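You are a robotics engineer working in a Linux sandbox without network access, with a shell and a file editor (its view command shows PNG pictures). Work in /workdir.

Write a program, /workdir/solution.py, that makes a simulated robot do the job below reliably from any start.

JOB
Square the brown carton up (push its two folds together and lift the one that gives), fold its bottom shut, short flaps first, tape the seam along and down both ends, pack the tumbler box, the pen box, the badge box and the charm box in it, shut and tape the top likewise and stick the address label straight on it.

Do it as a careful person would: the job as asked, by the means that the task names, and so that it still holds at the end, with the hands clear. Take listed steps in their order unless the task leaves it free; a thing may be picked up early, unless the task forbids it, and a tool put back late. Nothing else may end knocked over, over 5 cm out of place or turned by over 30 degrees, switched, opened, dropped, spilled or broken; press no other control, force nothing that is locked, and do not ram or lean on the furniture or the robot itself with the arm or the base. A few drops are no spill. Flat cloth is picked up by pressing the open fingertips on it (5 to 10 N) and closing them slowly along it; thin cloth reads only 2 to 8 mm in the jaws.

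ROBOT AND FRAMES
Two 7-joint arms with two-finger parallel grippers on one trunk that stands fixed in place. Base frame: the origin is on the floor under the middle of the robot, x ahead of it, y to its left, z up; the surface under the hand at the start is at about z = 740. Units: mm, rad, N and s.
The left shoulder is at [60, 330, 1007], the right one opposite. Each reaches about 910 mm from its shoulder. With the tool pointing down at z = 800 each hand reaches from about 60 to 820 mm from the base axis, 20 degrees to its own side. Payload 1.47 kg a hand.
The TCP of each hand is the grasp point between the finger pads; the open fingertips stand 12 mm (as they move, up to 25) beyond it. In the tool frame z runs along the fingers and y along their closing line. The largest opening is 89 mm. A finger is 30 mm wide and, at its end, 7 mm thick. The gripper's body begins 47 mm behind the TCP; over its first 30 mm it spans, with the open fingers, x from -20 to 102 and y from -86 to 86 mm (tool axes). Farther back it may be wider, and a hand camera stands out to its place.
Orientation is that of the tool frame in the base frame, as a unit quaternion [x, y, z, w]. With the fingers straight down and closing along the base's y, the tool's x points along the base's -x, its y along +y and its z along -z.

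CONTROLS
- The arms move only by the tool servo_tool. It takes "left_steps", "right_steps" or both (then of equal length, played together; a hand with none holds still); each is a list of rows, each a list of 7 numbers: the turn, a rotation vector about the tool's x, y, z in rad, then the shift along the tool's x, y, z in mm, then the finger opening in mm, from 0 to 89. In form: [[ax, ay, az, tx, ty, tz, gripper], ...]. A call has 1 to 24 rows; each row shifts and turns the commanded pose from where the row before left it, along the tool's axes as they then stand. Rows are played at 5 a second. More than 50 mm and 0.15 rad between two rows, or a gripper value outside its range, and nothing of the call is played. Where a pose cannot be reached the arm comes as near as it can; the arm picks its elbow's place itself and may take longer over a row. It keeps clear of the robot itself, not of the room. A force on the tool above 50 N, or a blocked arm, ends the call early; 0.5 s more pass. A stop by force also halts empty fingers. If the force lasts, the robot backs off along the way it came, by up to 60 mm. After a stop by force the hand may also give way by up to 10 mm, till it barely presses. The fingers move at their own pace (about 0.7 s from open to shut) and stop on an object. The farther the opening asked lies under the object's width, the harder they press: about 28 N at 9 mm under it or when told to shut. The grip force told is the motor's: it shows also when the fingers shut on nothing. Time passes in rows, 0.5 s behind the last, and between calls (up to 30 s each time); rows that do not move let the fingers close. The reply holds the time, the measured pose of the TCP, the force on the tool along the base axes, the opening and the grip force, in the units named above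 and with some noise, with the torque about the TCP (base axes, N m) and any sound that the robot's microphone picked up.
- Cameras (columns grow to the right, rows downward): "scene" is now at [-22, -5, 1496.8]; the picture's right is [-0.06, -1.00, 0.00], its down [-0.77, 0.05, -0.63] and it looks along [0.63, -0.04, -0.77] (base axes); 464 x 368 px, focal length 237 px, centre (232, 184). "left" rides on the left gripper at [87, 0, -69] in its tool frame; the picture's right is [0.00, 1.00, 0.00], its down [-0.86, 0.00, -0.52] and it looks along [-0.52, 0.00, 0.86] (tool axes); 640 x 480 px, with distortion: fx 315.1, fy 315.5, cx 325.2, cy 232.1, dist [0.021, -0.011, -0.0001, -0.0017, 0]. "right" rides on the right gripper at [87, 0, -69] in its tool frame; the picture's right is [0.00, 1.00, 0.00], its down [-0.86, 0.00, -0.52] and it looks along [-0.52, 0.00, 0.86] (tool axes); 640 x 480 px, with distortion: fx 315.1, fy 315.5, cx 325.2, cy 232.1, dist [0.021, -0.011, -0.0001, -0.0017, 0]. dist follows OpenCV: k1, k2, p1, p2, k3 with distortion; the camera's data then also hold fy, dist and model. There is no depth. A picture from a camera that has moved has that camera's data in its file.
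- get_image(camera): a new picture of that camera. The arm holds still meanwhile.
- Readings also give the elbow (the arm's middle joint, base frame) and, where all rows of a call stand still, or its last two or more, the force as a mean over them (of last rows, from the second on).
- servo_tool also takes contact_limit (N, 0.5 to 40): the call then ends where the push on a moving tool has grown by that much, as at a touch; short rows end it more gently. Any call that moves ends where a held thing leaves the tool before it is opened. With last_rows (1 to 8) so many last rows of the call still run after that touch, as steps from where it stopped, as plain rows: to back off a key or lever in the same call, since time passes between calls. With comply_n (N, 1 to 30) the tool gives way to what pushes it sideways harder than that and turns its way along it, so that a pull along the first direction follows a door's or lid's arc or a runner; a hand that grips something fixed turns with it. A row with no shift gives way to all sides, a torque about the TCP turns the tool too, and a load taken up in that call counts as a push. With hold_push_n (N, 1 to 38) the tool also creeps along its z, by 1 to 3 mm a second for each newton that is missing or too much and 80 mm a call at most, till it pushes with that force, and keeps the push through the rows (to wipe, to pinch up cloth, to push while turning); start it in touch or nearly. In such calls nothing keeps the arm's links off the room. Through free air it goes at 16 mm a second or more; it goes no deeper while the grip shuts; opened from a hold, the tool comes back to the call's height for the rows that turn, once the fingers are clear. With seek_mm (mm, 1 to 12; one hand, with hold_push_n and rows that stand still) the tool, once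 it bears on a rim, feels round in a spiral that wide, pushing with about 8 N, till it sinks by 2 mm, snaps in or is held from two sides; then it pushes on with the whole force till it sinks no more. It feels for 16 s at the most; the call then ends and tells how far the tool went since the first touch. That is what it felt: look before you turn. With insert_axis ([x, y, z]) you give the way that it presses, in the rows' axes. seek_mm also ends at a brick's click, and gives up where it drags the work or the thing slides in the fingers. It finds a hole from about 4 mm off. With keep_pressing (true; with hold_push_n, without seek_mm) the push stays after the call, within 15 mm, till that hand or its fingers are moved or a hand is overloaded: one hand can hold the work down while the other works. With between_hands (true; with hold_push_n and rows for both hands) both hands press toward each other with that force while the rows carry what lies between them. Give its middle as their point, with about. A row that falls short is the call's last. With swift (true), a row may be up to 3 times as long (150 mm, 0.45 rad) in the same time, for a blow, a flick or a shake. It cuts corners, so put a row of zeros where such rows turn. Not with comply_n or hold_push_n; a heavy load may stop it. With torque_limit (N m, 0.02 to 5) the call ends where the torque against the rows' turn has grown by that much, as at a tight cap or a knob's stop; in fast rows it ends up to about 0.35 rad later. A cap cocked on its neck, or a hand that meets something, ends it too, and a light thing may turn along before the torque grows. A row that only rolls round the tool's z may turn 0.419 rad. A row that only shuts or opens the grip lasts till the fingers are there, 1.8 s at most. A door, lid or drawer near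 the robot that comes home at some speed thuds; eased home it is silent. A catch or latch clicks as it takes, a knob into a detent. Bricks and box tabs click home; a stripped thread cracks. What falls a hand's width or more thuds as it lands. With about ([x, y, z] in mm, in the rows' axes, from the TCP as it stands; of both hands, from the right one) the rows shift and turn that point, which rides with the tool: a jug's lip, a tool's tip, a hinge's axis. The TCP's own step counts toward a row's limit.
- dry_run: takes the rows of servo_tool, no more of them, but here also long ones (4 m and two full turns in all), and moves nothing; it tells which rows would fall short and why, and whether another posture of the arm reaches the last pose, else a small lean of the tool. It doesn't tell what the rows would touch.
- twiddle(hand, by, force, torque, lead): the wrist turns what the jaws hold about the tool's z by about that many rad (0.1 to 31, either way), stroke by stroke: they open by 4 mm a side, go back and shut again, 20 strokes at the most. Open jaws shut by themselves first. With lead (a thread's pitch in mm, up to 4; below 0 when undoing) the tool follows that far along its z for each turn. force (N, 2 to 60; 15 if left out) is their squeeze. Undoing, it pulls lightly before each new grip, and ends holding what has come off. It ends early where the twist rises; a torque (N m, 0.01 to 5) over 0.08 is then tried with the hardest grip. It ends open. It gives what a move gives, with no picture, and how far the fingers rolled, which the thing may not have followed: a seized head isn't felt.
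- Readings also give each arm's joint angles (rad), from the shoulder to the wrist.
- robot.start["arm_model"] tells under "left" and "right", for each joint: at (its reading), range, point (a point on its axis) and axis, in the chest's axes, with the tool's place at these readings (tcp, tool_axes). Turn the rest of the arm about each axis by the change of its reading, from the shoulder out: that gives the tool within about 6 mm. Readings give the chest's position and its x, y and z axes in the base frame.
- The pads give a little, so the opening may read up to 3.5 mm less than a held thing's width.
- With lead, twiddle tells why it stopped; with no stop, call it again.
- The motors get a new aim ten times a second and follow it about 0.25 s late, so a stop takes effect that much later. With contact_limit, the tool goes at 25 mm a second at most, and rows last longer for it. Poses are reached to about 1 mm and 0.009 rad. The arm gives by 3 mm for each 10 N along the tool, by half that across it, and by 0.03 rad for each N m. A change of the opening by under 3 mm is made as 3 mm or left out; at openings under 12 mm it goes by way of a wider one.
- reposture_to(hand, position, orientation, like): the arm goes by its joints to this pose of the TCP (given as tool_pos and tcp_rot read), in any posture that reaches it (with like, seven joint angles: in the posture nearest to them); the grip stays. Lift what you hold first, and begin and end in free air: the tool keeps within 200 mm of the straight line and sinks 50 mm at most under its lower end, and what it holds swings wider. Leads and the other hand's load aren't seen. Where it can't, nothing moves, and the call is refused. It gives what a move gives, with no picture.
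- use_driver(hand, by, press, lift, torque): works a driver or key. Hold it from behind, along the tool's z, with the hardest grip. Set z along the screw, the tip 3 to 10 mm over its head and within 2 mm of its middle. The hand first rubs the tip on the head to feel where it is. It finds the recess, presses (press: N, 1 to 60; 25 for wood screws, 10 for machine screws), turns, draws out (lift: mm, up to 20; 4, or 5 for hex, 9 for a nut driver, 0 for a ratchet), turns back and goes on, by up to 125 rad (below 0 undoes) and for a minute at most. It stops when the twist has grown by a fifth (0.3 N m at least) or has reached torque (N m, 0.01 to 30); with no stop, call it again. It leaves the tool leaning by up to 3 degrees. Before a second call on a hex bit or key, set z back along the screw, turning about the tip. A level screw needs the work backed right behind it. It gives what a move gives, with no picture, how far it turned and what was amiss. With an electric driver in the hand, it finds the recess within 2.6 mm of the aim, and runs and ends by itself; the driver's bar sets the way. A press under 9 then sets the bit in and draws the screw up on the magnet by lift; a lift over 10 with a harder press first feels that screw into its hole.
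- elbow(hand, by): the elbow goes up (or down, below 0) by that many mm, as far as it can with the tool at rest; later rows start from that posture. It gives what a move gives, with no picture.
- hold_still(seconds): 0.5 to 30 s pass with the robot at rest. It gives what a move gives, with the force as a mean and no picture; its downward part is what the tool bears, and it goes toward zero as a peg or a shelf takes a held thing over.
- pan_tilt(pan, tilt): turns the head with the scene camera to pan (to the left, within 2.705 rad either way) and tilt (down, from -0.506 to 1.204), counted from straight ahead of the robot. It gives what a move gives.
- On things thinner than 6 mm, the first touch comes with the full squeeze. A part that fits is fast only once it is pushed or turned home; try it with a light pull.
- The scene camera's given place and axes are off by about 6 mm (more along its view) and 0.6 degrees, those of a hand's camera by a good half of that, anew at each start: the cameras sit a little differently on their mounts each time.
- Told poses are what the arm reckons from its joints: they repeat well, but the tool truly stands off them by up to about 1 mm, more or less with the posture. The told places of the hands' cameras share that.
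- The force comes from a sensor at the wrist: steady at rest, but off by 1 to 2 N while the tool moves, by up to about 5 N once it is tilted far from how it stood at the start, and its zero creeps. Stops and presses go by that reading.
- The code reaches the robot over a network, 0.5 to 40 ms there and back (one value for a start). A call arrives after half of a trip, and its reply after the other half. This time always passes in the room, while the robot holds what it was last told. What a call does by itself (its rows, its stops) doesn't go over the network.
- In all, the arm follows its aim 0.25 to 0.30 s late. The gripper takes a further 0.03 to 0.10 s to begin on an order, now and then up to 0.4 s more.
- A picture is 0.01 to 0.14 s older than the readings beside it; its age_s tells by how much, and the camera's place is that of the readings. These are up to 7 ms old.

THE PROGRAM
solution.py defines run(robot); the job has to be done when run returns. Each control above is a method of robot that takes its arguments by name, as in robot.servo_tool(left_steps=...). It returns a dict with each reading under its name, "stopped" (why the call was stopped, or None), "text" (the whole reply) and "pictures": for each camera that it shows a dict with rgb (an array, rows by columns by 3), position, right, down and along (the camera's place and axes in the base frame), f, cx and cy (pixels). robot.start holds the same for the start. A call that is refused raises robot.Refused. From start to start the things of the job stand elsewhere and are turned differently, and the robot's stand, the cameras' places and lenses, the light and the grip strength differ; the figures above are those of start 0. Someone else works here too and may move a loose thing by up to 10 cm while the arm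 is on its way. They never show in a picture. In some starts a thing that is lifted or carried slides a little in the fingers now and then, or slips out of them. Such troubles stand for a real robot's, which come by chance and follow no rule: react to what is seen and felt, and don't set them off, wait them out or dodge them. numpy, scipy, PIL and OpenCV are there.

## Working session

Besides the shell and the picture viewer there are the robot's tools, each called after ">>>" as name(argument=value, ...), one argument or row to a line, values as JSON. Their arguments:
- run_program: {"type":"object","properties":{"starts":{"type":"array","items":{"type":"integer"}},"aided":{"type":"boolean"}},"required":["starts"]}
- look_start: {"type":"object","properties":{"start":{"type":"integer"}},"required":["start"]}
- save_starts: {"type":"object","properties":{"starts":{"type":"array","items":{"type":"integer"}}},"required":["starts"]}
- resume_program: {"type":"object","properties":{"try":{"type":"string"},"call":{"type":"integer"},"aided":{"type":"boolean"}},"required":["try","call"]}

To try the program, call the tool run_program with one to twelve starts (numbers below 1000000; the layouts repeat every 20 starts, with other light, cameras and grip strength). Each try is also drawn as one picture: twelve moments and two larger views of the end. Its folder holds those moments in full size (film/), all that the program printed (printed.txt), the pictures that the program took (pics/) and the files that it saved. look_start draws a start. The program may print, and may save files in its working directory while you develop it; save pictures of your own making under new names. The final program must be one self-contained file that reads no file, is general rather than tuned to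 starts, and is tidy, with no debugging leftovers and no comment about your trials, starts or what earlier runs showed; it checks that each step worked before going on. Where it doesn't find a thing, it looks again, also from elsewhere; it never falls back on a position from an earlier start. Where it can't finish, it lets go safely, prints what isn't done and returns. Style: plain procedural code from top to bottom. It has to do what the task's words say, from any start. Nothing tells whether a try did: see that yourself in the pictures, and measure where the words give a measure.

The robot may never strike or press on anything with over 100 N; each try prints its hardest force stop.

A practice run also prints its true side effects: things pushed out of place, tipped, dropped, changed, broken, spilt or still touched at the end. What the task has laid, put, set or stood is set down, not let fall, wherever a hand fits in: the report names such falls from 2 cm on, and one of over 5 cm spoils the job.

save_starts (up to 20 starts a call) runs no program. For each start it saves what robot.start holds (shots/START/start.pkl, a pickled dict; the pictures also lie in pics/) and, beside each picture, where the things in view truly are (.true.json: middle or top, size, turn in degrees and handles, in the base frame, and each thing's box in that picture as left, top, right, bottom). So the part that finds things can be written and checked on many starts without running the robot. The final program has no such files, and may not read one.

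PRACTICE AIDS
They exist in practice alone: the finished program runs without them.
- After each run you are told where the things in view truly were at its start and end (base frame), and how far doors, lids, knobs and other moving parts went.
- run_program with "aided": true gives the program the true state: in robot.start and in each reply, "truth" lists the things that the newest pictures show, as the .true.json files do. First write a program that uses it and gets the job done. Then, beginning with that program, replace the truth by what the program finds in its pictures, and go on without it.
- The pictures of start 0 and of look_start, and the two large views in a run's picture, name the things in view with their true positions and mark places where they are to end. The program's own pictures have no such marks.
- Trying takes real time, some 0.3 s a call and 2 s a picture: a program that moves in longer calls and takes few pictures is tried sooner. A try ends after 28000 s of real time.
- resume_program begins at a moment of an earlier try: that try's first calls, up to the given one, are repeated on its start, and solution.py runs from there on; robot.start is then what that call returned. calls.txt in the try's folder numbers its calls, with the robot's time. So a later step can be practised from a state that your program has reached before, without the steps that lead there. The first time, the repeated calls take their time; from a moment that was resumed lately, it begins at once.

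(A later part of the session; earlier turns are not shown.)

>>> run_program(
  starts=[100,106,109,113,116,118],
  aided=true,
)

```text
start 100: the program ran to its end; ended at 248 s after 136 calls; force stops 0; side effects: none; picture: runs/053_start100/film.png
truly, at the start (base frame, mm): brown carton middle [440.0, -160.0, 742.0], turned -90.0 degrees; tumbler box middle [538.0, 242.0, 768.0], turned -148.0 degrees; brown carton inside top [395.0, -160.0, 828.0], turned -90.0 degrees; pen box middle [388.0, 87.0, 752.0], turned -77.0 degrees; badge box middle [618.0, -77.0, 755.0], turned 21.0 degrees; charm box middle [511.0, 8.0, 752.0], turned 122.0 degrees; address label middle [650.0, 75.0, 830.0], turned -90.0 degrees; brown carton left wall middle [440.0, -125.0, 749.0], turned to 2.0 degrees (shut 90.0, open 0.0); brown carton left bottom flap middle [350.0, -125.0, 749.0], turned to 0.0 degrees (shut 90.0, open 0.0); brown carton front bottom flap middle [346.0, -160.0, 742.0], turned to 0.0 degrees (shut 90.0, open 0.0); brown carton back wall middle [440.0, -330.0, 752.0], turned to 178.0 degrees (shut 90.0, open 0.0); brown carton back bottom flap middle [346.0, -330.0, 752.0], turned to 0.0 degrees (shut 90.0, open 0.0); brown carton left top flap middle [530.0, -125.0, 749.0], turned to 0.0 degrees (shut 90.0, open 0.0); brown carton front top flap middle [534.0, -160.0, 742.0], turned to 0.0 degrees (shut 90.0, open 0.0); brown carton back top flap middle [534.0, -330.0, 752.0], turned to 0.0 degrees (shut 90.0, open 0.0); label block middle [650.0, 75.0, 785.0], turned -90.0 degrees
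truly, at the end (base frame, mm): brown carton middle [440.0, -160.0, 742.0], turned -90.0 degrees; tumbler box middle [538.0, 242.0, 768.0], turned -148.0 degrees; brown carton inside top [395.0, -160.0, 828.0], turned -90.0 degrees; pen box middle [388.0, 87.0, 752.0], turned -77.0 degrees; badge box middle [618.0, -77.0, 755.0], turned 21.0 degrees; charm box middle [511.0, 8.0, 752.0], turned 122.0 degrees; address label middle [650.0, 75.0, 830.0], turned -90.0 degrees; blue tape gun middle [481.0, -593.0, 769.0], turned 10.0 degrees; brown carton right bottom flap middle [350.0, -365.0, 745.0], turned to -0.0 degrees (shut 90.0, open 0.0); brown carton right wall middle [440.0, -365.0, 745.0], turned to 2.0 degrees (shut 90.0, open 0.0); brown carton back bottom flap middle [346.0, -330.0, 752.0], turned to 0.0 degrees (shut 90.0, open 0.0); brown carton back wall middle [440.0, -330.0, 752.0], turned to 178.0 degrees (shut 90.0, open 0.0); brown carton back top flap middle [534.0, -330.0, 752.0], turned to 0.0 degrees (shut 90.0, open 0.0)
truly, parts that move: brown carton left wall turns from 90 (shut) to 0 (open) degrees: 2 at the start, 2 to 2 on the way, 2 at the end; brown carton left bottom flap turns from 90 (shut) to 0 (open) degrees: 0 at the start, 0 to 0 on the way, 0 at the end; brown carton front bottom flap turns from 90 (shut) to 0 (open) degrees: 0 at the start, 0 to 0 on the way, 0 at the end; brown carton back wall turns from 90 (shut) to 0 (open) degrees: 178 at the start, 178 to 178 on the way, 178 at the end; brown carton back bottom flap turns from 90 (shut) to 0 (open) degrees: 0 at the start, 0 to 0 on the way, 0 at the end; brown carton left top flap turns from 90 (shut) to 0 (open) degrees: 0 at the start, 0 to 0 on the way, 0 at the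 end; brown carton front top flap turns from 90 (shut) to 0 (open) degrees: 0 at the start, 0 to 0 on the way, 0 at the end; brown carton back top flap turns from 90 (shut) to 0 (open) degrees: 0 at the start, 0 to 0 on the way, 0 at the end

start 106: the program ran to its end; ended at 248 s after 138 calls; force stops 0; side effects: none; picture: runs/053_start106/film.png
truly, at the start (base frame, mm): brown carton middle [601.0, -47.0, 742.0], turned -101.0 degrees; tumbler box middle [744.0, 351.0, 768.0], turned 173.0 degrees; brown carton inside top [558.0, -39.0, 828.0], turned -101.0 degrees; pen box middle [644.0, 120.0, 752.0], turned -2.0 degrees; badge box middle [557.0, 224.0, 755.0], turned 156.0 degrees; charm box middle [797.0, 14.0, 752.0], turned -64.0 degrees; address label middle [732.0, 224.0, 830.0], turned -92.0 degrees; brown carton back bottom flap middle [477.0, -196.0, 752.0], turned to 0.0 degrees (shut 90.0, open 0.0); brown carton front bottom flap middle [509.0, -29.0, 742.0], turned to 0.0 degrees (shut 90.0, open 0.0); brown carton left bottom flap middle [520.0, 4.0, 749.0], turned to 0.0 degrees (shut 90.0, open 0.0); brown carton right bottom flap middle [475.0, -231.0, 745.0], turned to -0.0 degrees (shut 90.0, open 0.0); brown carton back wall middle [570.0, -214.0, 752.0], turned to 178.0 degrees (shut 90.0, open 0.0); brown carton left wall middle [608.0, -13.0, 749.0], turned to 2.0 degrees (shut 90.0, open 0.0); brown carton back top flap middle [662.0, -232.0, 752.0], turned to 0.0 degrees (shut 90.0, open 0.0); brown carton front top flap middle [694.0, -65.0, 742.0], turned to 0.0 degrees (shut 90.0, open 0.0); brown carton left top flap middle [696.0, -29.0, 749.0], turned to 0.0 degrees (shut 90.0, open 0.0)
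truly, at the end (base frame, mm): brown carton middle [601.0, -47.0, 742.0], turned -101.0 degrees; tumbler box middle [744.0, 351.0, 768.0], turned 173.0 degrees; brown carton inside top [558.0, -39.0, 828.0], turned -101.0 degrees; pen box middle [644.0, 120.0, 752.0], turned -2.0 degrees; badge box middle [557.0, 224.0, 755.0], turned 156.0 degrees; charm box middle [797.0, 14.0, 752.0], turned -64.0 degrees; address label middle [732.0, 224.0, 830.0], turned -92.0 degrees; blue tape gun middle [607.0, -498.0, 769.0], turned -11.0 degrees
truly, parts that move: brown carton back bottom flap turns from 90 (shut) to 0 (open) degrees: 0 at the start, 0 to 0 on the way, 0 at the end; brown carton front bottom flap turns from 90 (shut) to 0 (open) degrees: 0 at the start, 0 to 0 on the way, 0 at the end; brown carton left bottom flap turns from 90 (shut) to 0 (open) degrees: 0 at the start, 0 to 0 on the way, 0 at the end; brown carton right bottom flap turns from 90 (shut) to 0 (open) degrees: -0 at the start, -0 to -0 on the way, -0 at the end; brown carton back wall turns from 90 (shut) to 0 (open) degrees: 178 at the start, 178 to 178 on the way, 178 at the end; brown carton left wall turns from 90 (shut) to 0 (open) degrees: 2 at the start, 2 to 2 on the way, 2 at the end; brown carton back top flap turns from 90 (shut) to 0 (open) degrees: 0 at the start, 0 to 0 on the way, 0 at the end; brown carton front top flap turns from 90 (shut) to 0 (open) degrees: 0 at the start, 0 to 0 on the way, 0 at the end

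start 109: the program ran to its end; ended at 200 s after 103 calls; force stops 0; side effects: none; picture: runs/053_start109/film.png
truly, at the start (base frame, mm): brown carton middle [486.0, -248.0, 742.0], turned -76.0 degrees; tumbler box middle [494.0, 191.0, 768.0], turned -116.0 degrees; brown carton inside top [443.0, -260.0, 828.0], turned -76.0 degrees; pen box middle [476.0, -6.0, 752.0], turned -110.0 degrees; badge box middle [366.0, 119.0, 755.0], turned 61.0 degrees; charm box middle [777.0, 31.0, 752.0], turned -15.0 degrees; address label middle [643.0, 30.0, 830.0], turned -97.0 degrees; brown carton front bottom flap middle [395.0, -272.0, 742.0], turned to 0.0 degrees (shut 90.0, open 0.0); brown carton left bottom flap middle [390.0, -237.0, 749.0], turned to 0.0 degrees (shut 90.0, open 0.0); brown carton left wall middle [477.0, -214.0, 749.0], turned to 2.0 degrees (shut 90.0, open 0.0); brown carton back bottom flap middle [437.0, -436.0, 752.0], turned to 0.0 degrees (shut 90.0, open 0.0); brown carton back wall middle [528.0, -413.0, 752.0], turned to 178.0 degrees (shut 90.0, open 0.0); brown carton left top flap middle [564.0, -192.0, 749.0], turned to 0.0 degrees (shut 90.0, open 0.0); brown carton front top flap middle [577.0, -225.0, 742.0], turned to 0.0 degrees (shut 90.0, open 0.0); brown carton back top flap middle [619.0, -390.0, 752.0], turned to 0.0 degrees (shut 90.0, open 0.0); label block middle [643.0, 30.0, 785.0], turned -97.0 degrees
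truly, at the end (base frame, mm): brown carton middle [486.0, -248.0, 742.0], turned -76.0 degrees; tumbler box middle [494.0, 191.0, 768.0], turned -116.0 degrees; brown carton inside top [443.0, -260.0, 828.0], turned -76.0 degrees; pen box middle [476.0, -6.0, 752.0], turned -110.0 degrees; badge box middle [366.0, 119.0, 755.0], turned 61.0 degrees; charm box middle [777.0, 31.0, 752.0], turned -15.0 degrees; address label middle [643.0, 30.0, 830.0], turned -97.0 degrees; brown carton back bottom flap middle [437.0, -436.0, 752.0], turned to 0.0 degrees (shut 90.0, open 0.0); blue tape gun middle [529.0, -768.0, 786.0], turned -16.0 degrees; brown carton back wall middle [528.0, -413.0, 752.0], turned to 178.0 degrees (shut 90.0, open 0.0); brown carton front bottom flap middle [395.0, -272.0, 742.0], turned to 0.0 degrees (shut 90.0, open 0.0); brown carton back top flap middle [619.0, -390.0, 752.0], turned to 0.0 degrees (shut 90.0, open 0.0); brown carton left bottom flap middle [390.0, -237.0, 749.0], turned to 0.0 degrees (shut 90.0, open 0.0)
truly, parts that move: brown carton front bottom flap turns from 90 (shut) to 0 (open) degrees: 0 at the start, 0 to 0 on the way, 0 at the end; brown carton left bottom flap turns from 90 (shut) to 0 (open) degrees: 0 at the start, 0 to 0 on the way, 0 at the end; brown carton left wall turns from 90 (shut) to 0 (open) degrees: 2 at the start, 2 to 2 on the way, 2 at the end; brown carton back bottom flap turns from 90 (shut) to 0 (open) degrees: 0 at the start, 0 to 0 on the way, 0 at the end; brown carton back wall turns from 90 (shut) to 0 (open) degrees: 178 at the start, 178 to 178 on the way, 178 at the end; brown carton left top flap turns from 90 (shut) to 0 (open) degrees: 0 at the start, 0 to 0 on the way,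 0 at the end; brown carton front top flap turns from 90 (shut) to 0 (open) degrees: 0 at the start, 0 to 0 on the way, 0 at the end; brown carton back top flap turns from 90 (shut) to 0 (open) degrees: 0 at the start, 0 to 0 on the way, 0 at the end
the gun was not found

start 113: the program ran to its end; ended at 242 s after 133 calls; force stops 0; side effects: none; picture: runs/053_start113/film.png
truly, at the start (base frame, mm): tumbler box middle [532.0, 9.0, 768.0], turned -126.0 degrees; brown carton inside top [318.0, -230.0, 828.0], turned -73.0 degrees; pen box middle [588.0, -178.0, 752.0], turned -82.0 degrees; badge box middle [543.0, 208.0, 755.0], turned 110.0 degrees; charm box middle [317.0, 68.0, 752.0], turned -20.0 degrees; address label middle [670.0, 49.0, 830.0], turned -90.0 degrees; label block middle [670.0, 49.0, 785.0], turned -90.0 degrees; brown carton back wall middle [411.0, -379.0, 752.0], turned to 178.0 degrees (shut 90.0, open 0.0); brown carton back top flap middle [500.0, -352.0, 752.0], turned to 0.0 degrees (shut 90.0, open 0.0); brown carton back bottom flap middle [321.0, -407.0, 752.0], turned to 0.0 degrees (shut 90.0, open 0.0); brown carton front top flap middle [450.0, -189.0, 742.0], turned to 0.0 degrees (shut 90.0, open 0.0); brown carton left wall middle [350.0, -183.0, 749.0], turned to 2.0 degrees (shut 90.0, open 0.0); brown carton left top flap middle [436.0, -157.0, 749.0], turned to 0.0 degrees (shut 90.0, open 0.0); brown carton front bottom flap middle [271.0, -245.0, 742.0], turned to 0.0 degrees (shut 90.0, open 0.0); brown carton left bottom flap middle [264.0, -210.0, 749.0], turned to 0.0 degrees (shut 90.0, open 0.0); leaflet middle [779.0, -262.0, 873.0], turned -88.0 degrees
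truly, at the end (base frame, mm): tumbler box middle [532.0, 9.0, 768.0], turned -126.0 degrees; brown carton inside top [318.0, -230.0, 828.0], turned -73.0 degrees; pen box middle [588.0, -178.0, 752.0], turned -82.0 degrees; badge box middle [543.0, 208.0, 755.0], turned 110.0 degrees; charm box middle [317.0, 68.0, 752.0], turned -20.0 degrees; address label middle [670.0, 49.0, 830.0], turned -90.0 degrees; brown carton back bottom flap middle [321.0, -407.0, 752.0], turned to 0.0 degrees (shut 90.0, open 0.0); brown carton back wall middle [411.0, -379.0, 752.0], turned to 178.0 degrees (shut 90.0, open 0.0); blue tape gun middle [589.0, -653.0, 769.0], turned 4.0 degrees; brown carton back top flap middle [500.0, -352.0, 752.0], turned to 0.0 degrees (shut 90.0, open 0.0); brown carton front bottom flap middle [271.0, -245.0, 742.0], turned to 0.0 degrees (shut 90.0, open 0.0)
truly, parts that move: brown carton back wall turns from 90 (shut) to 0 (open) degrees: 178 at the start, 178 to 178 on the way, 178 at the end; brown carton back top flap turns from 90 (shut) to 0 (open) degrees: 0 at the start, 0 to 0 on the way, 0 at the end; brown carton back bottom flap turns from 90 (shut) to 0 (open) degrees: 0 at the start, 0 to 0 on the way, 0 at the end; brown carton front top flap turns from 90 (shut) to 0 (open) degrees: 0 at the start, 0 to 0 on the way, 0 at the end; brown carton left wall turns from 90 (shut) to 0 (open) degrees: 2 at the start, 2 to 2 on the way, 2 at the end; brown carton left top flap turns from 90 (shut) to 0 (open) degrees: 0 at the start, 0 to 0 on the way, 0 at the end; brown carton front bottom flap turns from 90 (shut) to 0 (open) degrees: 0 at the start, 0 to 0 on the way, 0 at the end; brown carton left bottom flap turns from 90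 (shut) to 0 (open) degrees: 0 at the start, 0 to 0 on the way, 0 at the end

start 116: the program ran to its end; ended at 240 s after 132 calls; force stops 0; side effects: none; picture: runs/053_start116/film.png
truly, at the start (base frame, mm): brown carton middle [531.0, -226.0, 742.0], turned -91.0 degrees; tumbler box middle [559.0, 215.0, 768.0], turned 29.0 degrees; brown carton inside top [486.0, -225.0, 828.0], turned -91.0 degrees; pen box middle [436.0, 18.0, 752.0], turned -93.0 degrees; badge box middle [570.0, -39.0, 755.0], turned 84.0 degrees; charm box middle [715.0, -77.0, 752.0], turned 153.0 degrees; address label middle [703.0, 60.0, 830.0], turned -94.0 degrees; brown carton front bottom flap middle [437.0, -223.0, 742.0], turned to 0.0 degrees (shut 90.0, open 0.0); brown carton back bottom flap middle [433.0, -393.0, 752.0], turned to 0.0 degrees (shut 90.0, open 0.0); brown carton left bottom flap middle [442.0, -188.0, 749.0], turned to 0.0 degrees (shut 90.0, open 0.0); label block middle [703.0, 60.0, 785.0], turned -94.0 degrees; brown carton back wall middle [527.0, -395.0, 752.0], turned to 178.0 degrees (shut 90.0, open 0.0); brown carton left wall middle [532.0, -190.0, 749.0], turned to 2.0 degrees (shut 90.0, open 0.0); brown carton left top flap middle [622.0, -193.0, 749.0], turned to 0.0 degrees (shut 90.0, open 0.0); brown carton front top flap middle [625.0, -228.0, 742.0], turned to 0.0 degrees (shut 90.0, open 0.0); brown carton back top flap middle [621.0, -398.0, 752.0], turned to 0.0 degrees (shut 90.0, open 0.0)
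truly, at the end (base frame, mm): brown carton middle [540.0, -223.0, 742.0], turned -97.0 degrees; tumbler box middle [559.0, 215.0, 768.0], turned 29.0 degrees; brown carton inside top [495.0, -218.0, 829.0], turned -97.0 degrees; pen box middle [436.0, 18.0, 752.0], turned -93.0 degrees; badge box middle [570.0, -39.0, 755.0], turned 84.0 degrees; charm box middle [715.0, -77.0, 752.0], turned 153.0 degrees; address label middle [703.0, 60.0, 830.0], turned -94.0 degrees; brown carton right bottom flap middle [427.0, -416.0, 745.0], turned to 0.0 degrees (shut 90.0, open 0.0); brown carton back bottom flap middle [427.0, -381.0, 752.0], turned to 0.0 degrees (shut 90.0, open 0.0); brown carton back wall middle [520.0, -392.0, 752.0], turned to 178.0 degrees (shut 90.0, open 0.0); blue tape gun middle [596.0, -610.0, 769.0], turned 22.0 degrees; brown carton back top flap middle [613.0, -402.0, 751.0], turned to 0.3 degrees (shut 90.0, open 0.0)
truly, parts that move: brown carton front bottom flap turns from 90 (shut) to 0 (open) degrees: 0 at the start, 0 to 0 on the way, -0 at the end; brown carton back bottom flap turns from 90 (shut) to 0 (open) degrees: 0 at the start, 0 to 0 on the way, 0 at the end; brown carton left bottom flap turns from 90 (shut) to 0 (open) degrees: 0 at the start, 0 to 0 on the way, 0 at the end; brown carton back wall turns from 90 (shut) to 0 (open) degrees: 178 at the start, 178 to 178 on the way, 178 at the end; brown carton left wall turns from 90 (shut) to 0 (open) degrees: 2 at the start, 2 to 2 on the way, 2 at the end; brown carton left top flap turns from 90 (shut) to 0 (open) degrees: 0 at the start, 0 to 0 on the way, 0 at the end; brown carton front top flap turns from 90 (shut) to 0 (open) degrees: 0 at the start, 0 to 0 on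 the way, -0 at the end; brown carton back top flap turns from 90 (shut) to 0 (open) degrees: 0 at the start, 0 to 0.3 on the way, 0.3 at the end

start 118: the program ran to its end; ended at 240 s after 133 calls; force stops 0; side effects: none; picture: runs/053_start118/film.png
truly, at the start (base frame, mm): brown carton middle [601.0, -108.0, 742.0], turned -68.0 degrees; tumbler box middle [532.0, 254.0, 768.0], turned 177.0 degrees; brown carton inside top [560.0, -125.0, 828.0], turned -68.0 degrees; pen box middle [529.0, 57.0, 752.0], turned 1.0 degrees; badge box middle [779.0, 246.0, 755.0], turned -36.0 degrees; charm box middle [590.0, 148.0, 752.0], turned -179.0 degrees; address label middle [856.0, 118.0, 830.0], turned -93.0 degrees; brown carton left bottom flap middle [505.0, -109.0, 749.0], turned to 0.0 degrees (shut 90.0, open 0.0); brown carton front bottom flap middle [514.0, -143.0, 742.0], turned to 0.0 degrees (shut 90.0, open 0.0); brown carton back bottom flap middle [577.0, -301.0, 752.0], turned to 0.0 degrees (shut 90.0, open 0.0); brown carton left wall middle [588.0, -75.0, 749.0], turned to 2.0 degrees (shut 90.0, open 0.0); brown carton back wall middle [664.0, -266.0, 752.0], turned to 178.0 degrees (shut 90.0, open 0.0); brown carton left top flap middle [672.0, -42.0, 749.0], turned to 0.0 degrees (shut 90.0, open 0.0); brown carton front top flap middle [689.0, -73.0, 742.0], turned to 0.0 degrees (shut 90.0, open 0.0); brown carton back top flap middle [751.0, -231.0, 752.0], turned to 0.0 degrees (shut 90.0, open 0.0)
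truly, at the end (base frame, mm): brown carton middle [601.0, -108.0, 742.0], turned -68.0 degrees; tumbler box middle [532.0, 254.0, 768.0], turned 177.0 degrees; brown carton inside top [560.0, -125.0, 828.0], turned -68.0 degrees; pen box middle [529.0, 57.0, 752.0], turned 1.0 degrees; badge box middle [779.0, 246.0, 755.0], turned -36.0 degrees; charm box middle [590.0, 148.0, 752.0], turned -179.0 degrees; address label middle [856.0, 118.0, 830.0], turned -93.0 degrees
truly, parts that move: brown carton left bottom flap turns from 90 (shut) to 0 (open) degrees: 0 at the start, 0 to 0 on the way, 0 at the end; brown carton front bottom flap turns from 90 (shut) to 0 (open) degrees: 0 at the start, 0 to 0 on the way, 0 at the end; brown carton back bottom flap turns from 90 (shut) to 0 (open) degrees: 0 at the start, 0 to 0 on the way, 0 at the end; brown carton left wall turns from 90 (shut) to 0 (open) degrees: 2 at the start, 2 to 2 on the way, 2 at the end; brown carton back wall turns from 90 (shut) to 0 (open) degrees: 178 at the start, 178 to 178 on the way, 178 at the end; brown carton left top flap turns from 90 (shut) to 0 (open) degrees: 0 at the start, 0 to 0 on the way, 0 at the end; brown carton front top flap turns from 90 (shut) to 0 (open) degrees: 0 at the start, 0 to 0 on the way, 0 at the end; brown carton back top flap turns from 90 (shut) to 0 (open) degrees: 0 at the start, 0 to 0 on the way, 0 at the end
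```

```bash
cd /workdir/runs; grep -v "^[0-9]* \(travel\|set_jaws\|back_off\|change_posture\|lower\)" 053_start116/log.txt | cut -c1-250 | sed -n 8,100p
```

```text
15 SPOT v02 gun [ 594.1 -607.7] 21.5 form 0 clear true [591.0, -604.0, 769.0] 21.0
15 == take_gun
18 SPOT v03 gun [ 594.1 -607.7] 21.6 form 0 clear true [591.0, -604.0, 769.0] 21.0
24 SWING right [ 0.7 -0.1 -1.2  2.1 -0.2  0.7  0.1] [-0.7 -0.4  0.   2.5  0.9  0.6  1.8] True
27 take_gun<run r [ 545 -645  827] F[ 0.1 -0.1  0.1] w56.1  
30 take_gun<run r [ 558 -640  773] F[-0.7 -0.1  0.4] w56.1  
33 take_gun<run r [ 557 -640  822] F[-0.1  0.2 -4.2] w21.9  
34 HAND lifted (array([-30.7,  16.5,  34.3]), {'centre': [594.0, -608.0, 818.0], 'size': [307.0, 125.0, 58.0], 'yaw': 21.0, 'tilt': 0, 'foot_top_z': [789.0, 848.0], 'handles': [[513.0, -658.0, 819.0]]}) F [ 2.9 -0.3  3. ] T [ -1.9 274.9 -64.4] w 21.9
34 == poise_gun 928.5
37 poise_gun<run r [ 452 -566 1020] F[ 0.3 -0.1 -4. ] w21.9 g28  
41 SWING right [-0.6 -0.4 -0.   2.5  0.8  0.6  1.9] [ 1.6 -0.9 -1.6  1.4  0.2  1.4 -0.3] True
43 poise_gun<run r [ 589 -378 1188] F[ 0.1  0.1 -4. ] w21.9 g28  
44 ELBOW right [  84.1 -546.  1209.9] [ 132.9 -609.9 1076.9] [1.66, -1.41, -1.09, 1.72, -0.51, 1.19, 0.27]
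46 HAND hover (array([-30.4,  17.9,  34.5]), {'centre': [580.0, -353.0, 1146.0], 'size': [307.0, 125.0, 58.0], 'yaw': 120.0, 'tilt': 90, 'foot_top_z': [1004.0, 1288.0], 'handles': [[612.0, -409.0, 1216.0]]}) F [-1.7  3.4  1.7] T [-142.9  -81.4 -138.1
50 run<<module> r [ 670 -519  966] F[ 0.1 -0.1 -4. ] w21.9 g28  
51 HAND start (array([-31. ,  18.1,  34.5]), {'centre': [660.0, -495.0, 924.0], 'size': [307.0, 125.0, 58.0], 'yaw': 120.0, 'tilt': 90, 'foot_top_z': [782.0, 1066.0], 'handles': [[692.0, -551.0, 994.0]]}) F [-1.7  3.4  1.7] T [-142.8  -81.2 -138.2] w
59 run<<module> r [ 534 -285 1126] F[ 0.2 -0.1 -4.1] w21.9 g28  
60 HAND mid (array([-30.8,  18.3,  34.8]), {'centre': [546.0, -297.0, 1079.0], 'size': [307.0, 125.0, 58.0], 'yaw': 122.0, 'tilt': 90, 'foot_top_z': [923.0, 1235.0], 'handles': [[539.0, -285.0, 1173.0]]}) F [-2.8  0.2  2.8] T [ 88.6 -54.1  37.7] w 21
70 run<<module> r [345  37 954] F[ 0.1  0.2 -3.8] w21.9 g28  
70 HAND end (array([-30.4,  17.3,  34.9]), {'centre': [374.0, -3.0, 961.0], 'size': [307.0, 125.0, 58.0], 'yaw': -60.0, 'tilt': 90, 'foot_top_z': [867.0, 1055.0], 'handles': [[326.0, 78.0, 964.0]]}) F [-0.4 -3.8  0.5] T [317.2   4.  213.9] w 21.9
75 run<<module> r [ 590 -379 1189] F[ 0.   0.4 -3.7] w21.9 g28  
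76 HAND left (array([-31.2,  18.2,  34.7]), {'centre': [612.0, -411.0, 1157.0], 'size': [307.0, 125.0, 58.0], 'yaw': -59.0, 'tilt': 90, 'foot_top_z': [993.0, 1321.0], 'handles': [[581.0, -358.0, 1229.0]]}) F [-2.6 -2.   2.7] T [206.1 -16.7 154.1] w 2
76 == lay_gun_down
81 SWING right [ 1.4 -1.1 -1.   2.1 -1.3  1.  -0. ] [-0.7 -0.4  0.   2.5  0.9  0.6  1.8] True
85 lay_gun_down<run r [ 558 -640  833] F[ 0.3  0.  -4. ] w21.9 g28  
85 == lower right
92    -> lower 0.4
100 SPOT v05 gun [ 600.  -610.5] 21.6 form 0 clear true [597.0, -607.0, 769.0] 21.0
100 == turn_gun_round
108 turn_gun_round<run r [ 476 -674  818] F[0.1 0.1 0.1] w55.5  
111 turn_gun_round<run r [ 485 -670  775] F[0.2 0.3 0.1] w55.5  
120 turn_gun_round<run r [ 497 -669 1081] F[ 0.1  0.3 -4. ] w21.9 g28  
121 HAND hang (array([  6.9,  14.9, 136. ]), {'centre': [483.0, -658.0, 945.0], 'size': [307.0, 125.0, 58.0], 'yaw': -155.0, 'tilt': 105, 'foot_top_z': [788.0, 1102.0], 'handles': [[511.0, -664.0, 1036.0]]}) F [-0.3  0.   4. ] T [ 96.7 -25.4   1.2] w
128 HAND entry (array([-32.1,  17. , 134.6]), {'centre': [747.0, -546.0, 905.0], 'size': [307.0, 125.0, 58.0], 'yaw': 24.0, 'tilt': 109, 'foot_top_z': [750.0, 1060.0], 'handles': [[713.0, -542.0, 993.0]]}) F [-1.3 -0.1  3.6] T [  62.9 -198.5   28.9] 
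138 turn_gun_round<run r [ 480 -639  794] F[-1.5  7.2 31.6] w21.9 g28  
139 HAND hang (array([95.9, 16.9, 73.1]), {'centre': [595.0, -610.0, 767.0], 'size': [307.0, 125.0, 58.0], 'yaw': 23.0, 'tilt': 176, 'foot_top_z': [728.0, 807.0], 'handles': [[502.0, -631.0, 761.0]]}) F [ 14.   -8.2 -30.5] T [292.1 100.9  67.9] w 21.
142    joints [[-1.13, 0.39, 0.42, 2.2, 0.51, 0.44, -1.6]] [array([ 474.7, -637.6,  773. ])] ]
144    joints [[-1.23, 0.14, 0.4, 2.23, 0.54, 0.71, -1.64]] [array([ 438.3, -654.1,  894.8])] ]
145 == keep_gun_at_home
147 SPOT v07 gun [ 594.5 -607.6] 23.6 form 1 clear true [594.0, -611.0, 767.0] 23.0
147 == take_gun
150 SPOT v08 gun [ 593.8 -607.9] 23.7 form 1 clear true [594.0, -611.0, 767.0] 23.0
150 == turn_gun_round
159 turn_gun_round<take_gun r [ 458 -647  816] F[0.  0.1 0.5] w55.5  
161 turn_gun_round<take_gun r [ 467 -642  772] F[0.1 0.3 0.3] w55.5  
170 turn_gun_round<take_gun r [ 475 -643 1079] F[-0.1  0.  -3.6] w21.9 g28  
171 HAND hang (array([-48.7, -17.1, 136.2]), {'centre': [527.0, -638.0, 943.0], 'size': [307.0, 125.0, 58.0], 'yaw': 25.0, 'tilt': 110, 'foot_top_z': [788.0, 1098.0], 'handles': [[491.0, -636.0, 1031.0]]}) F [0.1 0.1 3.8] T [-67.4 232.2  11.5] w 21.9
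178 HAND entry (array([-49. , -15.3, 136. ]), {'centre': [733.0, -555.0, 899.0], 'size': [307.0, 125.0, 58.0], 'yaw': 20.0, 'tilt': 85, 'foot_top_z': [743.0, 1054.0], 'handles': [[731.0, -574.0, 992.0]]}) F [-1.5 -0.2  3.6] T [-97.3 -83.9 -44.8] w 21
188 turn_gun_round<take_gun r [ 487 -666  780] F[-1.5  0.6  9.6] w21.9 g28  
189 HAND hang (array([114.4, -16.3,  64.4]), {'centre': [603.0, -604.0, 772.0], 'size': [307.0, 125.0, 58.0], 'yaw': 21.0, 'tilt': 4, 'foot_top_z': [732.0, 812.0], 'handles': [[522.0, -654.0, 765.0]]}) F [ 3.5 -0.7 -8.3] T [101.7 535.4 -20. ] w 21.9
196 SPOT v10 gun [ 606.2 -606.8] 21.6 form 0 clear true [603.0, -604.0, 769.0] 21.0
202 SWING right [-2.4  0.1  2.   2.1 -0.2  0.7  0.1] [-0.7 -0.4  0.   2.5  0.9  0.6  1.8] True
205 take_gun<keep_gun_at_home r [ 557 -644  827] F[0.2 0.3 0.4] w55.5  
208 take_gun<keep_gun_at_home r [ 571 -638  773] F[-0.8 -0.1  0.5] w55.5  
211 take_gun<keep_gun_at_home r [ 570 -638  822] F[ 0.1  0.3 -4.2] w21.9  
211 == lay_gun_down
213 SWING right [-0.7  0.5 -0.   2.   1.2  0.7  1.1] [-0.7 -0.4  0.   2.5  0.9  0.6  1.8] True
217 lay_gun_down<keep_gun_at_home r [ 559 -642  835] F[-0.2  0.1 -3.7] w21.9 g28  
217 == lower right
223    -> lower 0.6
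232 SPOT v12 gun [ 598.3 -613.2] 22.1 form 0 clear true [596.0, -610.0, 769.0] 22.0
232 == let_go
```

```bash
cd /workdir/runs; for s in 100 106 109 113 118; do echo $s; grep "HAND\|STOP\|RAISED\|thud\|SPOT.*gun" 053_start$s/log.txt | sed "s/{'centre': //; s/'size.*'yaw'//" | cut -c1-170 | head -32; done
```

```text
100
8 SPOT v01 gun [ 468.7 -595.1] 11.2 form 0 clear true [474.0, -591.0, 769.0] 10.0
15 SPOT v02 gun [ 479.4 -593.5] 370.5 form 0 clear true [474.0, -591.0, 769.0] 10.0
18 SPOT v03 gun [ 479.3 -593.6] 10.7 form 0 clear true [474.0, -591.0, 769.0] 10.0
34 HAND lifted (array([-30.5,  17.5,  33.6]), [478.0, -594.0, 819.0], : 11.0, 'tilt': 0, 'foot_top_z': [789.0, 848.0], 'handles': [[390.0, -629.0, 819.0]]}) F [2.  0.3 3.
46 HAND hover (array([-30.3,  17.6,  41.3]), [582.0, -348.0, 1145.0], : 115.0, 'tilt': 92, 'foot_top_z': [1002.0, 1288.0], 'handles': [[609.0, -406.0, 1215.0]]}) F [-1.1 
51 HAND start (array([-30.1,  17.9,  41.6]), [663.0, -489.0, 922.0], : 115.0, 'tilt': 92, 'foot_top_z': [779.0, 1066.0], 'handles': [[689.0, -547.0, 993.0]]}) F [-1.3  4.
60 HAND mid (array([-30.3,  17.5,  41.8]), [550.0, -294.0, 1076.0], : 55.0, 'tilt': 94, 'foot_top_z': [919.0, 1234.0], 'handles': [[537.0, -285.0, 1170.0]]}) F [-2.6  0.5
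72 HAND end (array([-29.7,  17. ,  41.1]), [380.0, -3.0, 963.0], : -55.0, 'tilt': 91, 'foot_top_z': [869.0, 1057.0], 'handles': [[326.0, 75.0, 966.0]]}) F [ 0.9 -4.2  1.9
77 HAND left (array([-29.6,  16.9,  41.3]), [617.0, -409.0, 1154.0], : -52.0, 'tilt': 94, 'foot_top_z': [988.0, 1320.0], 'handles': [[581.0, -359.0, 1226.0]]}) F [-1.7 -2
90 lower<lay_gun_down r [ 438 -617  777] F[ 0.3  0.6 -1.5] w22.0 g27  STOP stopped in row 9 (right hand): the force on the tool changed by as much as was asked; the comma
100 SPOT v05 gun [ 488.9 -593.6] 10.5 form 0 clear true [485.0, -591.0, 769.0] 10.0
121 HAND hang (array([ 17.2,  17.3, 132.3]), [356.0, -616.0, 949.0], : -169.0, 'tilt': 113, 'foot_top_z': [797.0, 1102.0], 'handles': [[396.0, -627.0, 1035.0]]}) F [-0.2 
129 HAND entry (array([-43.6,  17. , 130.9]), [629.0, -567.0, 908.0], : 10.0, 'tilt': 106, 'foot_top_z': [752.0, 1063.0], 'handles': [[601.0, -555.0, 998.0]]}) F [-1.3 -0
140 HAND hang (array([94.2, 16.8, 66.4]), [477.0, -598.0, 767.0], : 11.0, 'tilt': 176, 'foot_top_z': [728.0, 807.0], 'handles': [[382.0, -598.0, 761.0]]}) F [ 14.6  -4.4 
142 set_jaws<release r [ 362 -602  786] F[ 0.6  0.5 -0.1] w55.7  STOP the right arm fell short
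147 SPOT v07 gun [ 481.7 -592.9] 371.8 form 1 clear true [477.0, -597.0, 767.0] 11.0
151 SPOT v08 gun [ 480.9 -592.8] 372.0 form 1 clear true [477.0, -597.0, 767.0] 11.0
158 travel<travel r [ 326 -607  868] F[ 0.2  0.3 -0.1] w55.7  STOP the right arm fell short
178 HAND hang (array([-41.3, -16. , 140.6]), [403.0, -609.0, 939.0], : 13.0, 'tilt': 106, 'foot_top_z': [783.0, 1095.0], 'handles': [[375.0, -598.0, 1029.0]]}) F [-0.2  0
185 HAND entry (array([-41.6, -16.9, 141.2]), [634.0, -562.0, 897.0], : 10.0, 'tilt': 80, 'foot_top_z': [741.0, 1054.0], 'handles': [[622.0, -582.0, 990.0]]}) F [-1.4 -0.
197 HAND hang (array([115.7, -17.1,  65. ]), [490.0, -590.0, 773.0], : 11.0, 'tilt': 6, 'foot_top_z': [728.0, 818.0], 'handles': [[402.0, -624.0, 763.0]]}) F [  7.4  -2.3
203 SPOT v10 gun [ 495.  -591.8] 12.2 form 0 clear true [489.0, -590.0, 769.0] 11.0
230 lower<lay_gun_down r [ 438 -619  774] F[ 0.7  0.4 -2.3] w22.0 g28  STOP stopped in row 11 (right hand): the force on the tool changed by as much as was asked; the com
240 SPOT v12 gun [ 486.  -595.8] 10.7 form 0 clear true [481.0, -593.0, 769.0] 10.0
106
8 SPOT v01 gun [ 610.4 -509.7] -9.9 form 0 clear true [605.0, -498.0, 769.0] -12.0
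14 SPOT v02 gun [ 605.9 -497.8] 348.8 form 0 clear true [605.0, -498.0, 769.0] -12.0
17 SPOT v03 gun [ 605.7 -498. ] 348.8 form 0 clear true [605.0, -498.0, 769.0] -12.0
32 HAND lifted (array([-30.9,  17.6,  34.7]), [606.0, -498.0, 818.0], : -12.0, 'tilt': 1, 'foot_top_z': [786.0, 850.0], 'handles': [[511.0, -496.0, 819.0]]}) F [ 2.  -0.1
44 HAND hover (array([-30.6,  17.5,  34.4]), [579.0, -353.0, 1147.0], : 119.0, 'tilt': 91, 'foot_top_z': [1006.0, 1289.0], 'handles': [[611.0, -410.0, 1217.0]]}) F [-2.8 
49 HAND start (array([-30. ,  16.8,  34.2]), [659.0, -494.0, 925.0], : 119.0, 'tilt': 91, 'foot_top_z': [783.0, 1066.0], 'handles': [[690.0, -551.0, 994.0]]}) F [-2.8  2.
58 HAND mid (array([-30. ,  17.1,  34.4]), [545.0, -296.0, 1081.0], : 107.0, 'tilt': 91, 'foot_top_z': [924.0, 1237.0], 'handles': [[538.0, -286.0, 1175.0]]}) F [-2.9 -0.
69 HAND end (array([-30.3,  16.9,  34.1]), [373.0, -2.0, 964.0], : -59.0, 'tilt': 89, 'foot_top_z': [869.0, 1060.0], 'handles': [[324.0, 79.0, 968.0]]}) F [-1.4 -1.7  0. 
74 HAND left (array([-30.7,  16.7,  34.8]), [611.0, -410.0, 1157.0], : -58.0, 'tilt': 90, 'foot_top_z': [993.0, 1322.0], 'handles': [[579.0, -358.0, 1231.0]]}) F [-2.2 -1
88 lower<lay_gun_down r [ 559 -504  773] F[-0.1 -0.5 -0.8] w22.1 g28  STOP stopped in row 12 (right hand): the force on the tool changed by as much as was asked; the comm
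97 SPOT v05 gun [ 610.5 -496. ] 349.0 form 0 clear true [608.0, -496.0, 769.0] -12.0
119 HAND hang (array([ 16.1,  16.2, 128.3]), [476.0, -469.0, 952.0], : 170.0, 'tilt': 111, 'foot_top_z': [798.0, 1106.0], 'handles': [[506.0, -492.0, 1039.0]]}) F [ 0.2 -
129 HAND entry (array([-49.5,  16.5, 125.6]), [747.0, -528.0, 910.0], : -11.0, 'tilt': 102, 'foot_top_z': [754.0, 1067.0], 'handles': [[731.0, -507.0, 1002.0]]}) F [-1.7 
140 HAND hang (array([89.1, 17.4, 69.2]), [599.0, -499.0, 767.0], : -11.0, 'tilt': 176, 'foot_top_z': [728.0, 807.0], 'handles': [[510.0, -464.0, 761.0]]}) F [ 13.3   0.1
143 set_jaws<release r [ 493 -461  789] F[-0.2 -0.1  0.5] w55.8  STOP the right arm fell short
146 back_off<turn_gun_round r [ 445 -450  874] F[-0.2  0.   0.5] w55.8  STOP the right arm fell short
150 SPOT v07 gun [ 599.6 -491.4] 349.8 form 1 clear true [598.0, -499.0, 767.0] -11.0
154 SPOT v08 gun [ 599.7 -491.8] 349.6 form 1 clear true [598.0, -499.0, 767.0] -11.0
177 HAND hang (array([-42.2, -16.5, 137.1]), [521.0, -479.0, 943.0], : -9.0, 'tilt': 107, 'foot_top_z': [787.0, 1098.0], 'handles': [[497.0, -458.0, 1032.0]]}) F [ 0.1 -0
186 HAND entry (array([-42.5, -16.6, 137.7]), [758.0, -528.0, 902.0], : -14.0, 'tilt': 82, 'foot_top_z': [746.0, 1059.0], 'handles': [[742.0, -542.0, 995.0]]}) F [-1.9 -0
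197 HAND hang (array([113.7, -17.6,  63. ]), [615.0, -499.0, 773.0], : -11.0, 'tilt': 6, 'foot_top_z': [728.0, 818.0], 'handles': [[521.0, -498.0, 763.0]]}) F [  4.    1.
203 SPOT v10 gun [ 616.3 -500.7] 349.1 form 0 clear true [614.0, -501.0, 769.0] -12.0
230 lower<lay_gun_down r [ 558 -506  773] F[ 0.  -0.1 -1.3] w22.1 g28  STOP stopped in row 12 (right hand): the force on the tool changed by as much as was asked; the com
240 SPOT v12 gun [ 608.8 -497.7] 349.1 form 0 clear true [607.0, -498.0, 769.0] -11.0
109
11 SPOT v01 gun [ 529.2 -660.7] -6.1 form 0 clear true [533.0, -657.0, 769.0] -7.0
18 SPOT v02 gun [ 538.5 -658.1] -6.3 form 0 clear true [533.0, -657.0, 769.0] -7.0
21 SPOT v03 gun [ 538.  -658.2] -6.3 form 0 clear true [533.0, -657.0, 769.0] -7.0
38 HAND lifted (array([-31. ,  17.6,  34.8]), [539.0, -657.0, 818.0], : -6.0, 'tilt': 1, 'foot_top_z': [785.0, 851.0], 'handles': [[444.0, -664.0, 820.0]]}) F [3.5 1.4 2.
50 HAND hover (array([-29.8,  17.6,  35.1]), [581.0, -353.0, 1147.0], : 118.0, 'tilt': 91, 'foot_top_z': [1006.0, 1289.0], 'handles': [[611.0, -411.0, 1216.0]]}) F [-1.8 
54 HAND start (array([-29.4,  17.8,  34.9]), [660.0, -496.0, 924.0], : 118.0, 'tilt': 91, 'foot_top_z': [783.0, 1065.0], 'handles': [[690.0, -553.0, 993.0]]}) F [-2.   2.
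63 HAND mid (array([-30.4,  17.4,  34.7]), [546.0, -297.0, 1080.0], : 93.0, 'tilt': 91, 'foot_top_z': [923.0, 1237.0], 'handles': [[538.0, -287.0, 1174.0]]}) F [-3.2 -1.2
74 HAND end (array([-30.2,  17.6,  34.8]), [375.0, -3.0, 963.0], : -58.0, 'tilt': 90, 'foot_top_z': [867.0, 1058.0], 'handles': [[325.0, 78.0, 967.0]]}) F [ 1.4 -4.   0.3
80 HAND left (array([-30. ,  17.7,  35.7]), [613.0, -411.0, 1157.0], : -58.0, 'tilt': 91, 'foot_top_z': [992.0, 1322.0], 'handles': [[580.0, -359.0, 1230.0]]}) F [-2.  -3
88 lay_gun_down<run r [ 491 -669  923] F[ 0.   1.8 -0.2] w0.0 g19 : thud STOP stopped in row 3 (right hand): the held thing left the tool; the commanded pose is now the m
96 SPOT v05 gun [ 545.5 -773.1] -11.8 form 1 UNCLEAR true [529.0, -768.0, 786.0] -16.0
101 SPOT v06 gun [ 551.4 -763. ] -4.3 form 1 UNCLEAR true [529.0, -768.0, 786.0] -16.0
105 SPOT v07 gun [ 372.3 -693.4] 158.4 form 1 UNCLEAR true [529.0, -768.0, 786.0] -16.0
110 SPOT v08 gun [ 544.9 -766.4] 354.7 form 1 UNCLEAR true [529.0, -768.0, 786.0] -16.0
110 SPOT v09 gun [ 524.2 -776.2] -14.5 form 1 clear true [529.0, -768.0, 786.0] -16.0
116 SPOT v10 gun [ 549.6 -763.7] -4.0 form 1 UNCLEAR true [529.0, -768.0, 786.0] -16.0
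118 SPOT v11 gun [ 553.3 -762.7] -3.8 form 1 UNCLEAR true [529.0, -768.0, 786.0] -16.0
121 SPOT v12 gun [ 371.5 -692.5] 157.8 form 1 UNCLEAR true [529.0, -768.0, 786.0] -16.0
126 SPOT v13 gun [ 545.6 -765.9] -4.7 form 1 UNCLEAR true [529.0, -768.0, 786.0] -16.0
131 SPOT v14 gun None true [529.0, -768.0, 786.0] -16.0
134 SPOT v15 gun None true [529.0, -768.0, 786.0] -16.0
138 SPOT v16 gun [ 430.7 -713.2] 44.8 form 0 UNCLEAR 
142 SPOT v17 gun [ 550.3 -765.1] -4.3 form 1 UNCLEAR true [529.0, -768.0, 786.0] -16.0
146 SPOT v18 gun [ 374.8 -692.8] 157.5 form 1 UNCLEAR true [529.0, -768.0, 786.0] -16.0
151 SPOT v19 gun [ 544.3 -767.2] -5.4 form 1 UNCLEAR true [529.0, -768.0, 786.0] -16.0
156 SPOT v20 gun None 
160 SPOT v21 gun [ 363.  -709.8] 156.0 form 0 UNCLEAR true [529.0, -768.0, 786.0] -16.0
164 SPOT v22 gun [ 537.7 -778. ] -11.7 form 1 clear true [529.0, -768.0, 786.0] -16.0
168 SPOT v23 gun [ 367.2 -699.2] 164.7 form 1 UNCLEAR true [529.0, -768.0, 786.0] -16.0
174 SPOT v24 gun [ 545.4 -766. ] 355.6 form 1 UNCLEAR true [529.0, -768.0, 786.0] -16.0
178 SPOT v25 gun [ 535.1 -780.1] 344.4 form 1 clear true [529.0, -768.0, 786.0] -16.0
181 SPOT v26 gun [ 548.4 -768.7] -6.0 form 1 UNCLEAR true [529.0, -768.0, 786.0] -16.0
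113
11 SPOT v01 gun [ 584.3 -650.5] 362.7 form 0 UNCLEAR true [583.0, -649.0, 769.0] 3.0
18 SPOT v02 gun [ 587.7 -653.6] 4.2 form 0 clear true [583.0, -649.0, 769.0] 3.0
21 SPOT v03 gun [ 587.3 -654.2] 4.0 form 0 clear true [583.0, -649.0, 769.0] 3.0
36 HAND lifted (array([-30.8,  17.3,  35.8]), [588.0, -654.0, 817.0], : 4.0, 'tilt': 2, 'foot_top_z': [781.0, 852.0], 'handles': [[496.0, -678.0, 821.0]]}) F [ 2.8 -0.5  
48 HAND hover (array([-29.8,  17.4,  36.4]), [580.0, -352.0, 1147.0], : 118.0, 'tilt': 91, 'foot_top_z': [1005.0, 1289.0], 'handles': [[609.0, -409.0, 1217.0]]}) F [-1.4 
52 HAND start (array([-30.7,  17. ,  36.2]), [660.0, -493.0, 924.0], : 118.0, 'tilt': 91, 'foot_top_z': [782.0, 1066.0], 'handles': [[690.0, -550.0, 994.0]]}) F [-1.1  3.
61 HAND mid (array([-30.9,  17.6,  36.2]), [545.0, -296.0, 1079.0], : 78.0, 'tilt': 92, 'foot_top_z': [923.0, 1236.0], 'handles': [[536.0, -286.0, 1173.0]]}) F [-2.8  0.9
72 HAND end (array([-30.7,  17. ,  35.8]), [373.0, -4.0, 963.0], : -57.0, 'tilt': 91, 'foot_top_z': [869.0, 1058.0], 'handles': [[322.0, 77.0, 967.0]]}) F [-0.9 -3.6  1.1
78 HAND left (array([-29.8,  17.5,  36.1]), [613.0, -410.0, 1157.0], : -56.0, 'tilt': 92, 'foot_top_z': [992.0, 1322.0], 'handles': [[579.0, -359.0, 1229.0]]}) F [-2.3 -1
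91 lower<lay_gun_down r [ 545 -674  774] F[-0.1 -0.3 -1.8] w22.0 g23  STOP stopped in row 11 (right hand): the force on the tool changed by as much as was asked; the comm
100 SPOT v05 gun [ 595.1 -657.5] 4.8 form 0 clear true [591.0, -653.0, 769.0] 4.0
123 HAND hang (array([  6.8,  16.1, 136.4]), [469.0, -668.0, 944.0], : -173.0, 'tilt': 106, 'foot_top_z': [788.0, 1100.0], 'handles': [[496.0, -682.0, 1034.0]]}) F [ 0.1 
130 HAND entry (array([-40.5,  17.1, 133.4]), [744.0, -644.0, 903.0], : 4.0, 'tilt': 106, 'foot_top_z': [747.0, 1058.0], 'handles': [[717.0, -629.0, 993.0]]}) F [-1.4  0.
141 HAND hang (array([97. , 16.5, 69.5]), [588.0, -656.0, 767.0], : 5.0, 'tilt': 176, 'foot_top_z': [728.0, 807.0], 'handles': [[493.0, -646.0, 761.0]]}) F [ 10.4  -4.2 -
143 set_jaws<release r [ 470 -648  789] F[ 0.1 -0.4  0.2] w55.5  STOP the right arm fell short
146 back_off<turn_gun_round r [ 420 -650  874] F[ 0.1 -0.5 -0.2] w55.5  STOP the right arm fell short
148 SPOT v07 gun [ 590.4 -653.9] 5.3 form 1 clear true [587.0, -656.0, 767.0] 5.0
151 SPOT v08 gun [ 589.9 -653.8] 365.3 form 1 clear true [587.0, -656.0, 767.0] 5.0
173 HAND hang (array([ -5.9, -16.4, 147.5]), [475.0, -666.0, 933.0], : 122.0, 'tilt': 90, 'foot_top_z': [779.0, 1087.0], 'handles': [[474.0, -649.0, 1027.0]]}) F [ 0.  -0
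180 HAND entry (array([ -6. , -16.2, 147.2]), [780.0, -640.0, 909.0], : 3.0, 'tilt': 64, 'foot_top_z': [758.0, 1060.0], 'handles': [[741.0, -660.0, 993.0]]}) F [-1.8  0.6
191 HAND hang (array([116.7, -17.1,  68.5]), [602.0, -653.0, 773.0], : 4.0, 'tilt': 6, 'foot_top_z': [728.0, 818.0], 'handles': [[510.0, -677.0, 763.0]]}) F [  3.2   0.4 
197 SPOT v10 gun [ 606.6 -657.8] 364.8 form 0 clear true [601.0, -654.0, 769.0] 4.0
224 lower<lay_gun_down r [ 544 -674  772] F[ 0.1 -0.3 -1.9] w22.0 g23  STOP stopped in row 12 (right hand): the force on the tool changed by as much as was asked; the com
234 SPOT v12 gun [ 593.9 -658.1] 5.1 form 0 clear true [589.0, -653.0, 769.0] 4.0
118
8 SPOT v01 gun [ 670.1 -504.4] 30.3 form 0 clear 
15 SPOT v02 gun [ 681.2 -514.4] 32.0 form 0 clear true [675.0, -512.0, 769.0] 31.0
19 SPOT v03 gun [ 680.7 -514.4] 31.5 form 0 clear true [675.0, -512.0, 769.0] 31.0
35 HAND lifted (array([-32.3,  17.7,  34.2]), [681.0, -513.0, 818.0], : 32.0, 'tilt': 0, 'foot_top_z': [788.0, 848.0], 'handles': [[610.0, -577.0, 819.0]]}) F [2.8 0.2 3.
48 HAND hover (array([-33.4,  17.1,  40.3]), [579.0, -348.0, 1144.0], : 118.0, 'tilt': 90, 'foot_top_z': [1001.0, 1286.0], 'handles': [[609.0, -405.0, 1214.0]]}) F [-2.  
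53 HAND start (array([-38.3,  17.1,  44.7]), [656.0, -485.0, 917.0], : 118.0, 'tilt': 90, 'foot_top_z': [774.0, 1059.0], 'handles': [[687.0, -542.0, 987.0]]}) F [-1.9  3.
62 HAND mid (array([-40.2,  16.5,  44.9]), [545.0, -294.0, 1066.0], : 92.0, 'tilt': 91, 'foot_top_z': [909.0, 1222.0], 'handles': [[537.0, -283.0, 1160.0]]}) F [-2.9  0. 
73 HAND end (array([-39.7,  17. ,  44.4]), [381.0, -13.0, 960.0], : -58.0, 'tilt': 90, 'foot_top_z': [866.0, 1054.0], 'handles': [[331.0, 67.0, 963.0]]}) F [-0.4 -3.8  0.
79 HAND left (array([-39.5,  15.7,  45.9]), [616.0, -414.0, 1145.0], : -57.0, 'tilt': 91, 'foot_top_z': [981.0, 1310.0], 'handles': [[583.0, -362.0, 1218.0]]}) F [-2.5 -2
92 lower<lay_gun_down r [ 653 -553  777] F[ 0.   0.  -1.2] w22.0 g27  STOP stopped in row 9 (right hand): the force on the tool changed by as much as was asked; the comma
101 SPOT v05 gun [ 699.9 -509.1] 32.2 form 0 clear true [694.0, -506.0, 769.0] 32.0
122 HAND hang (array([  2.9,  16.2, 128.4]), [581.0, -565.0, 951.0], : -145.0, 'tilt': 107, 'foot_top_z': [795.0, 1107.0], 'handles': [[613.0, -564.0, 1041.0]]}) F [0.  0
129 HAND entry (array([-44.7,  17.1, 124.7]), [810.0, -435.0, 906.0], : 31.0, 'tilt': 104, 'foot_top_z': [750.0, 1062.0], 'handles': [[782.0, -432.0, 997.0]]}) F [-1.8 -0
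140 HAND hang (array([85.6, 15.4, 66.7]), [674.0, -522.0, 767.0], : 33.0, 'tilt': 176, 'foot_top_z': [728.0, 807.0], 'handles': [[586.0, -558.0, 761.0]]}) F [ 12.8  -5.4 
142 set_jaws<release r [ 576 -566  792] F[-0.1 -0.2  0.3] w55.5  STOP the right arm fell short
146 back_off<turn_gun_round r [ 532 -588  874] F[ 0.  -0.2  0.1] w55.5  STOP the right arm fell short
148 SPOT v07 gun [ 673.8 -521.5] 32.9 form 1 clear true [674.0, -523.0, 767.0] 33.0
152 SPOT v08 gun [ 674.8 -521.2] 32.9 form 1 clear true [674.0, -523.0, 767.0] 33.0
173 HAND hang (array([-37.2, -16.5, 143.6]), [604.0, -568.0, 936.0], : 35.0, 'tilt': 106, 'foot_top_z': [780.0, 1093.0], 'handles': [[574.0, -568.0, 1027.0]]}) F [ 0. -0.
180 HAND entry (array([-35.6, -17.7, 144.3]), [817.0, -427.0, 900.0], : 31.0, 'tilt': 80, 'foot_top_z': [744.0, 1057.0], 'handles': [[811.0, -451.0, 992.0]]}) F [-1.9  0.
191 HAND hang (array([117.3, -18.7,  67.9]), [686.0, -500.0, 772.0], : 30.0, 'tilt': 4, 'foot_top_z': [732.0, 812.0], 'handles': [[613.0, -562.0, 765.0]]}) F [ 2.9  0.3 -
193 set_jaws<release r [ 577 -583  782] F[0.  0.1 0.1] w55.5  STOP the right arm fell short
199 SPOT v10 gun [ 691.6 -502.6] 30.5 form 0 clear true [686.0, -500.0, 769.0] 30.0
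225 lower<lay_gun_down r [ 653 -554  778] F[-0.2 -0.2 -2.2] w22.0 g28  STOP stopped in row 8 (right hand): the force on the tool changed by as much as was asked; the comm
233 SPOT v12 gun [ 688.9 -517.9] 32.0 form 0 clear true [683.0, -515.0, 769.0] 31.0
```

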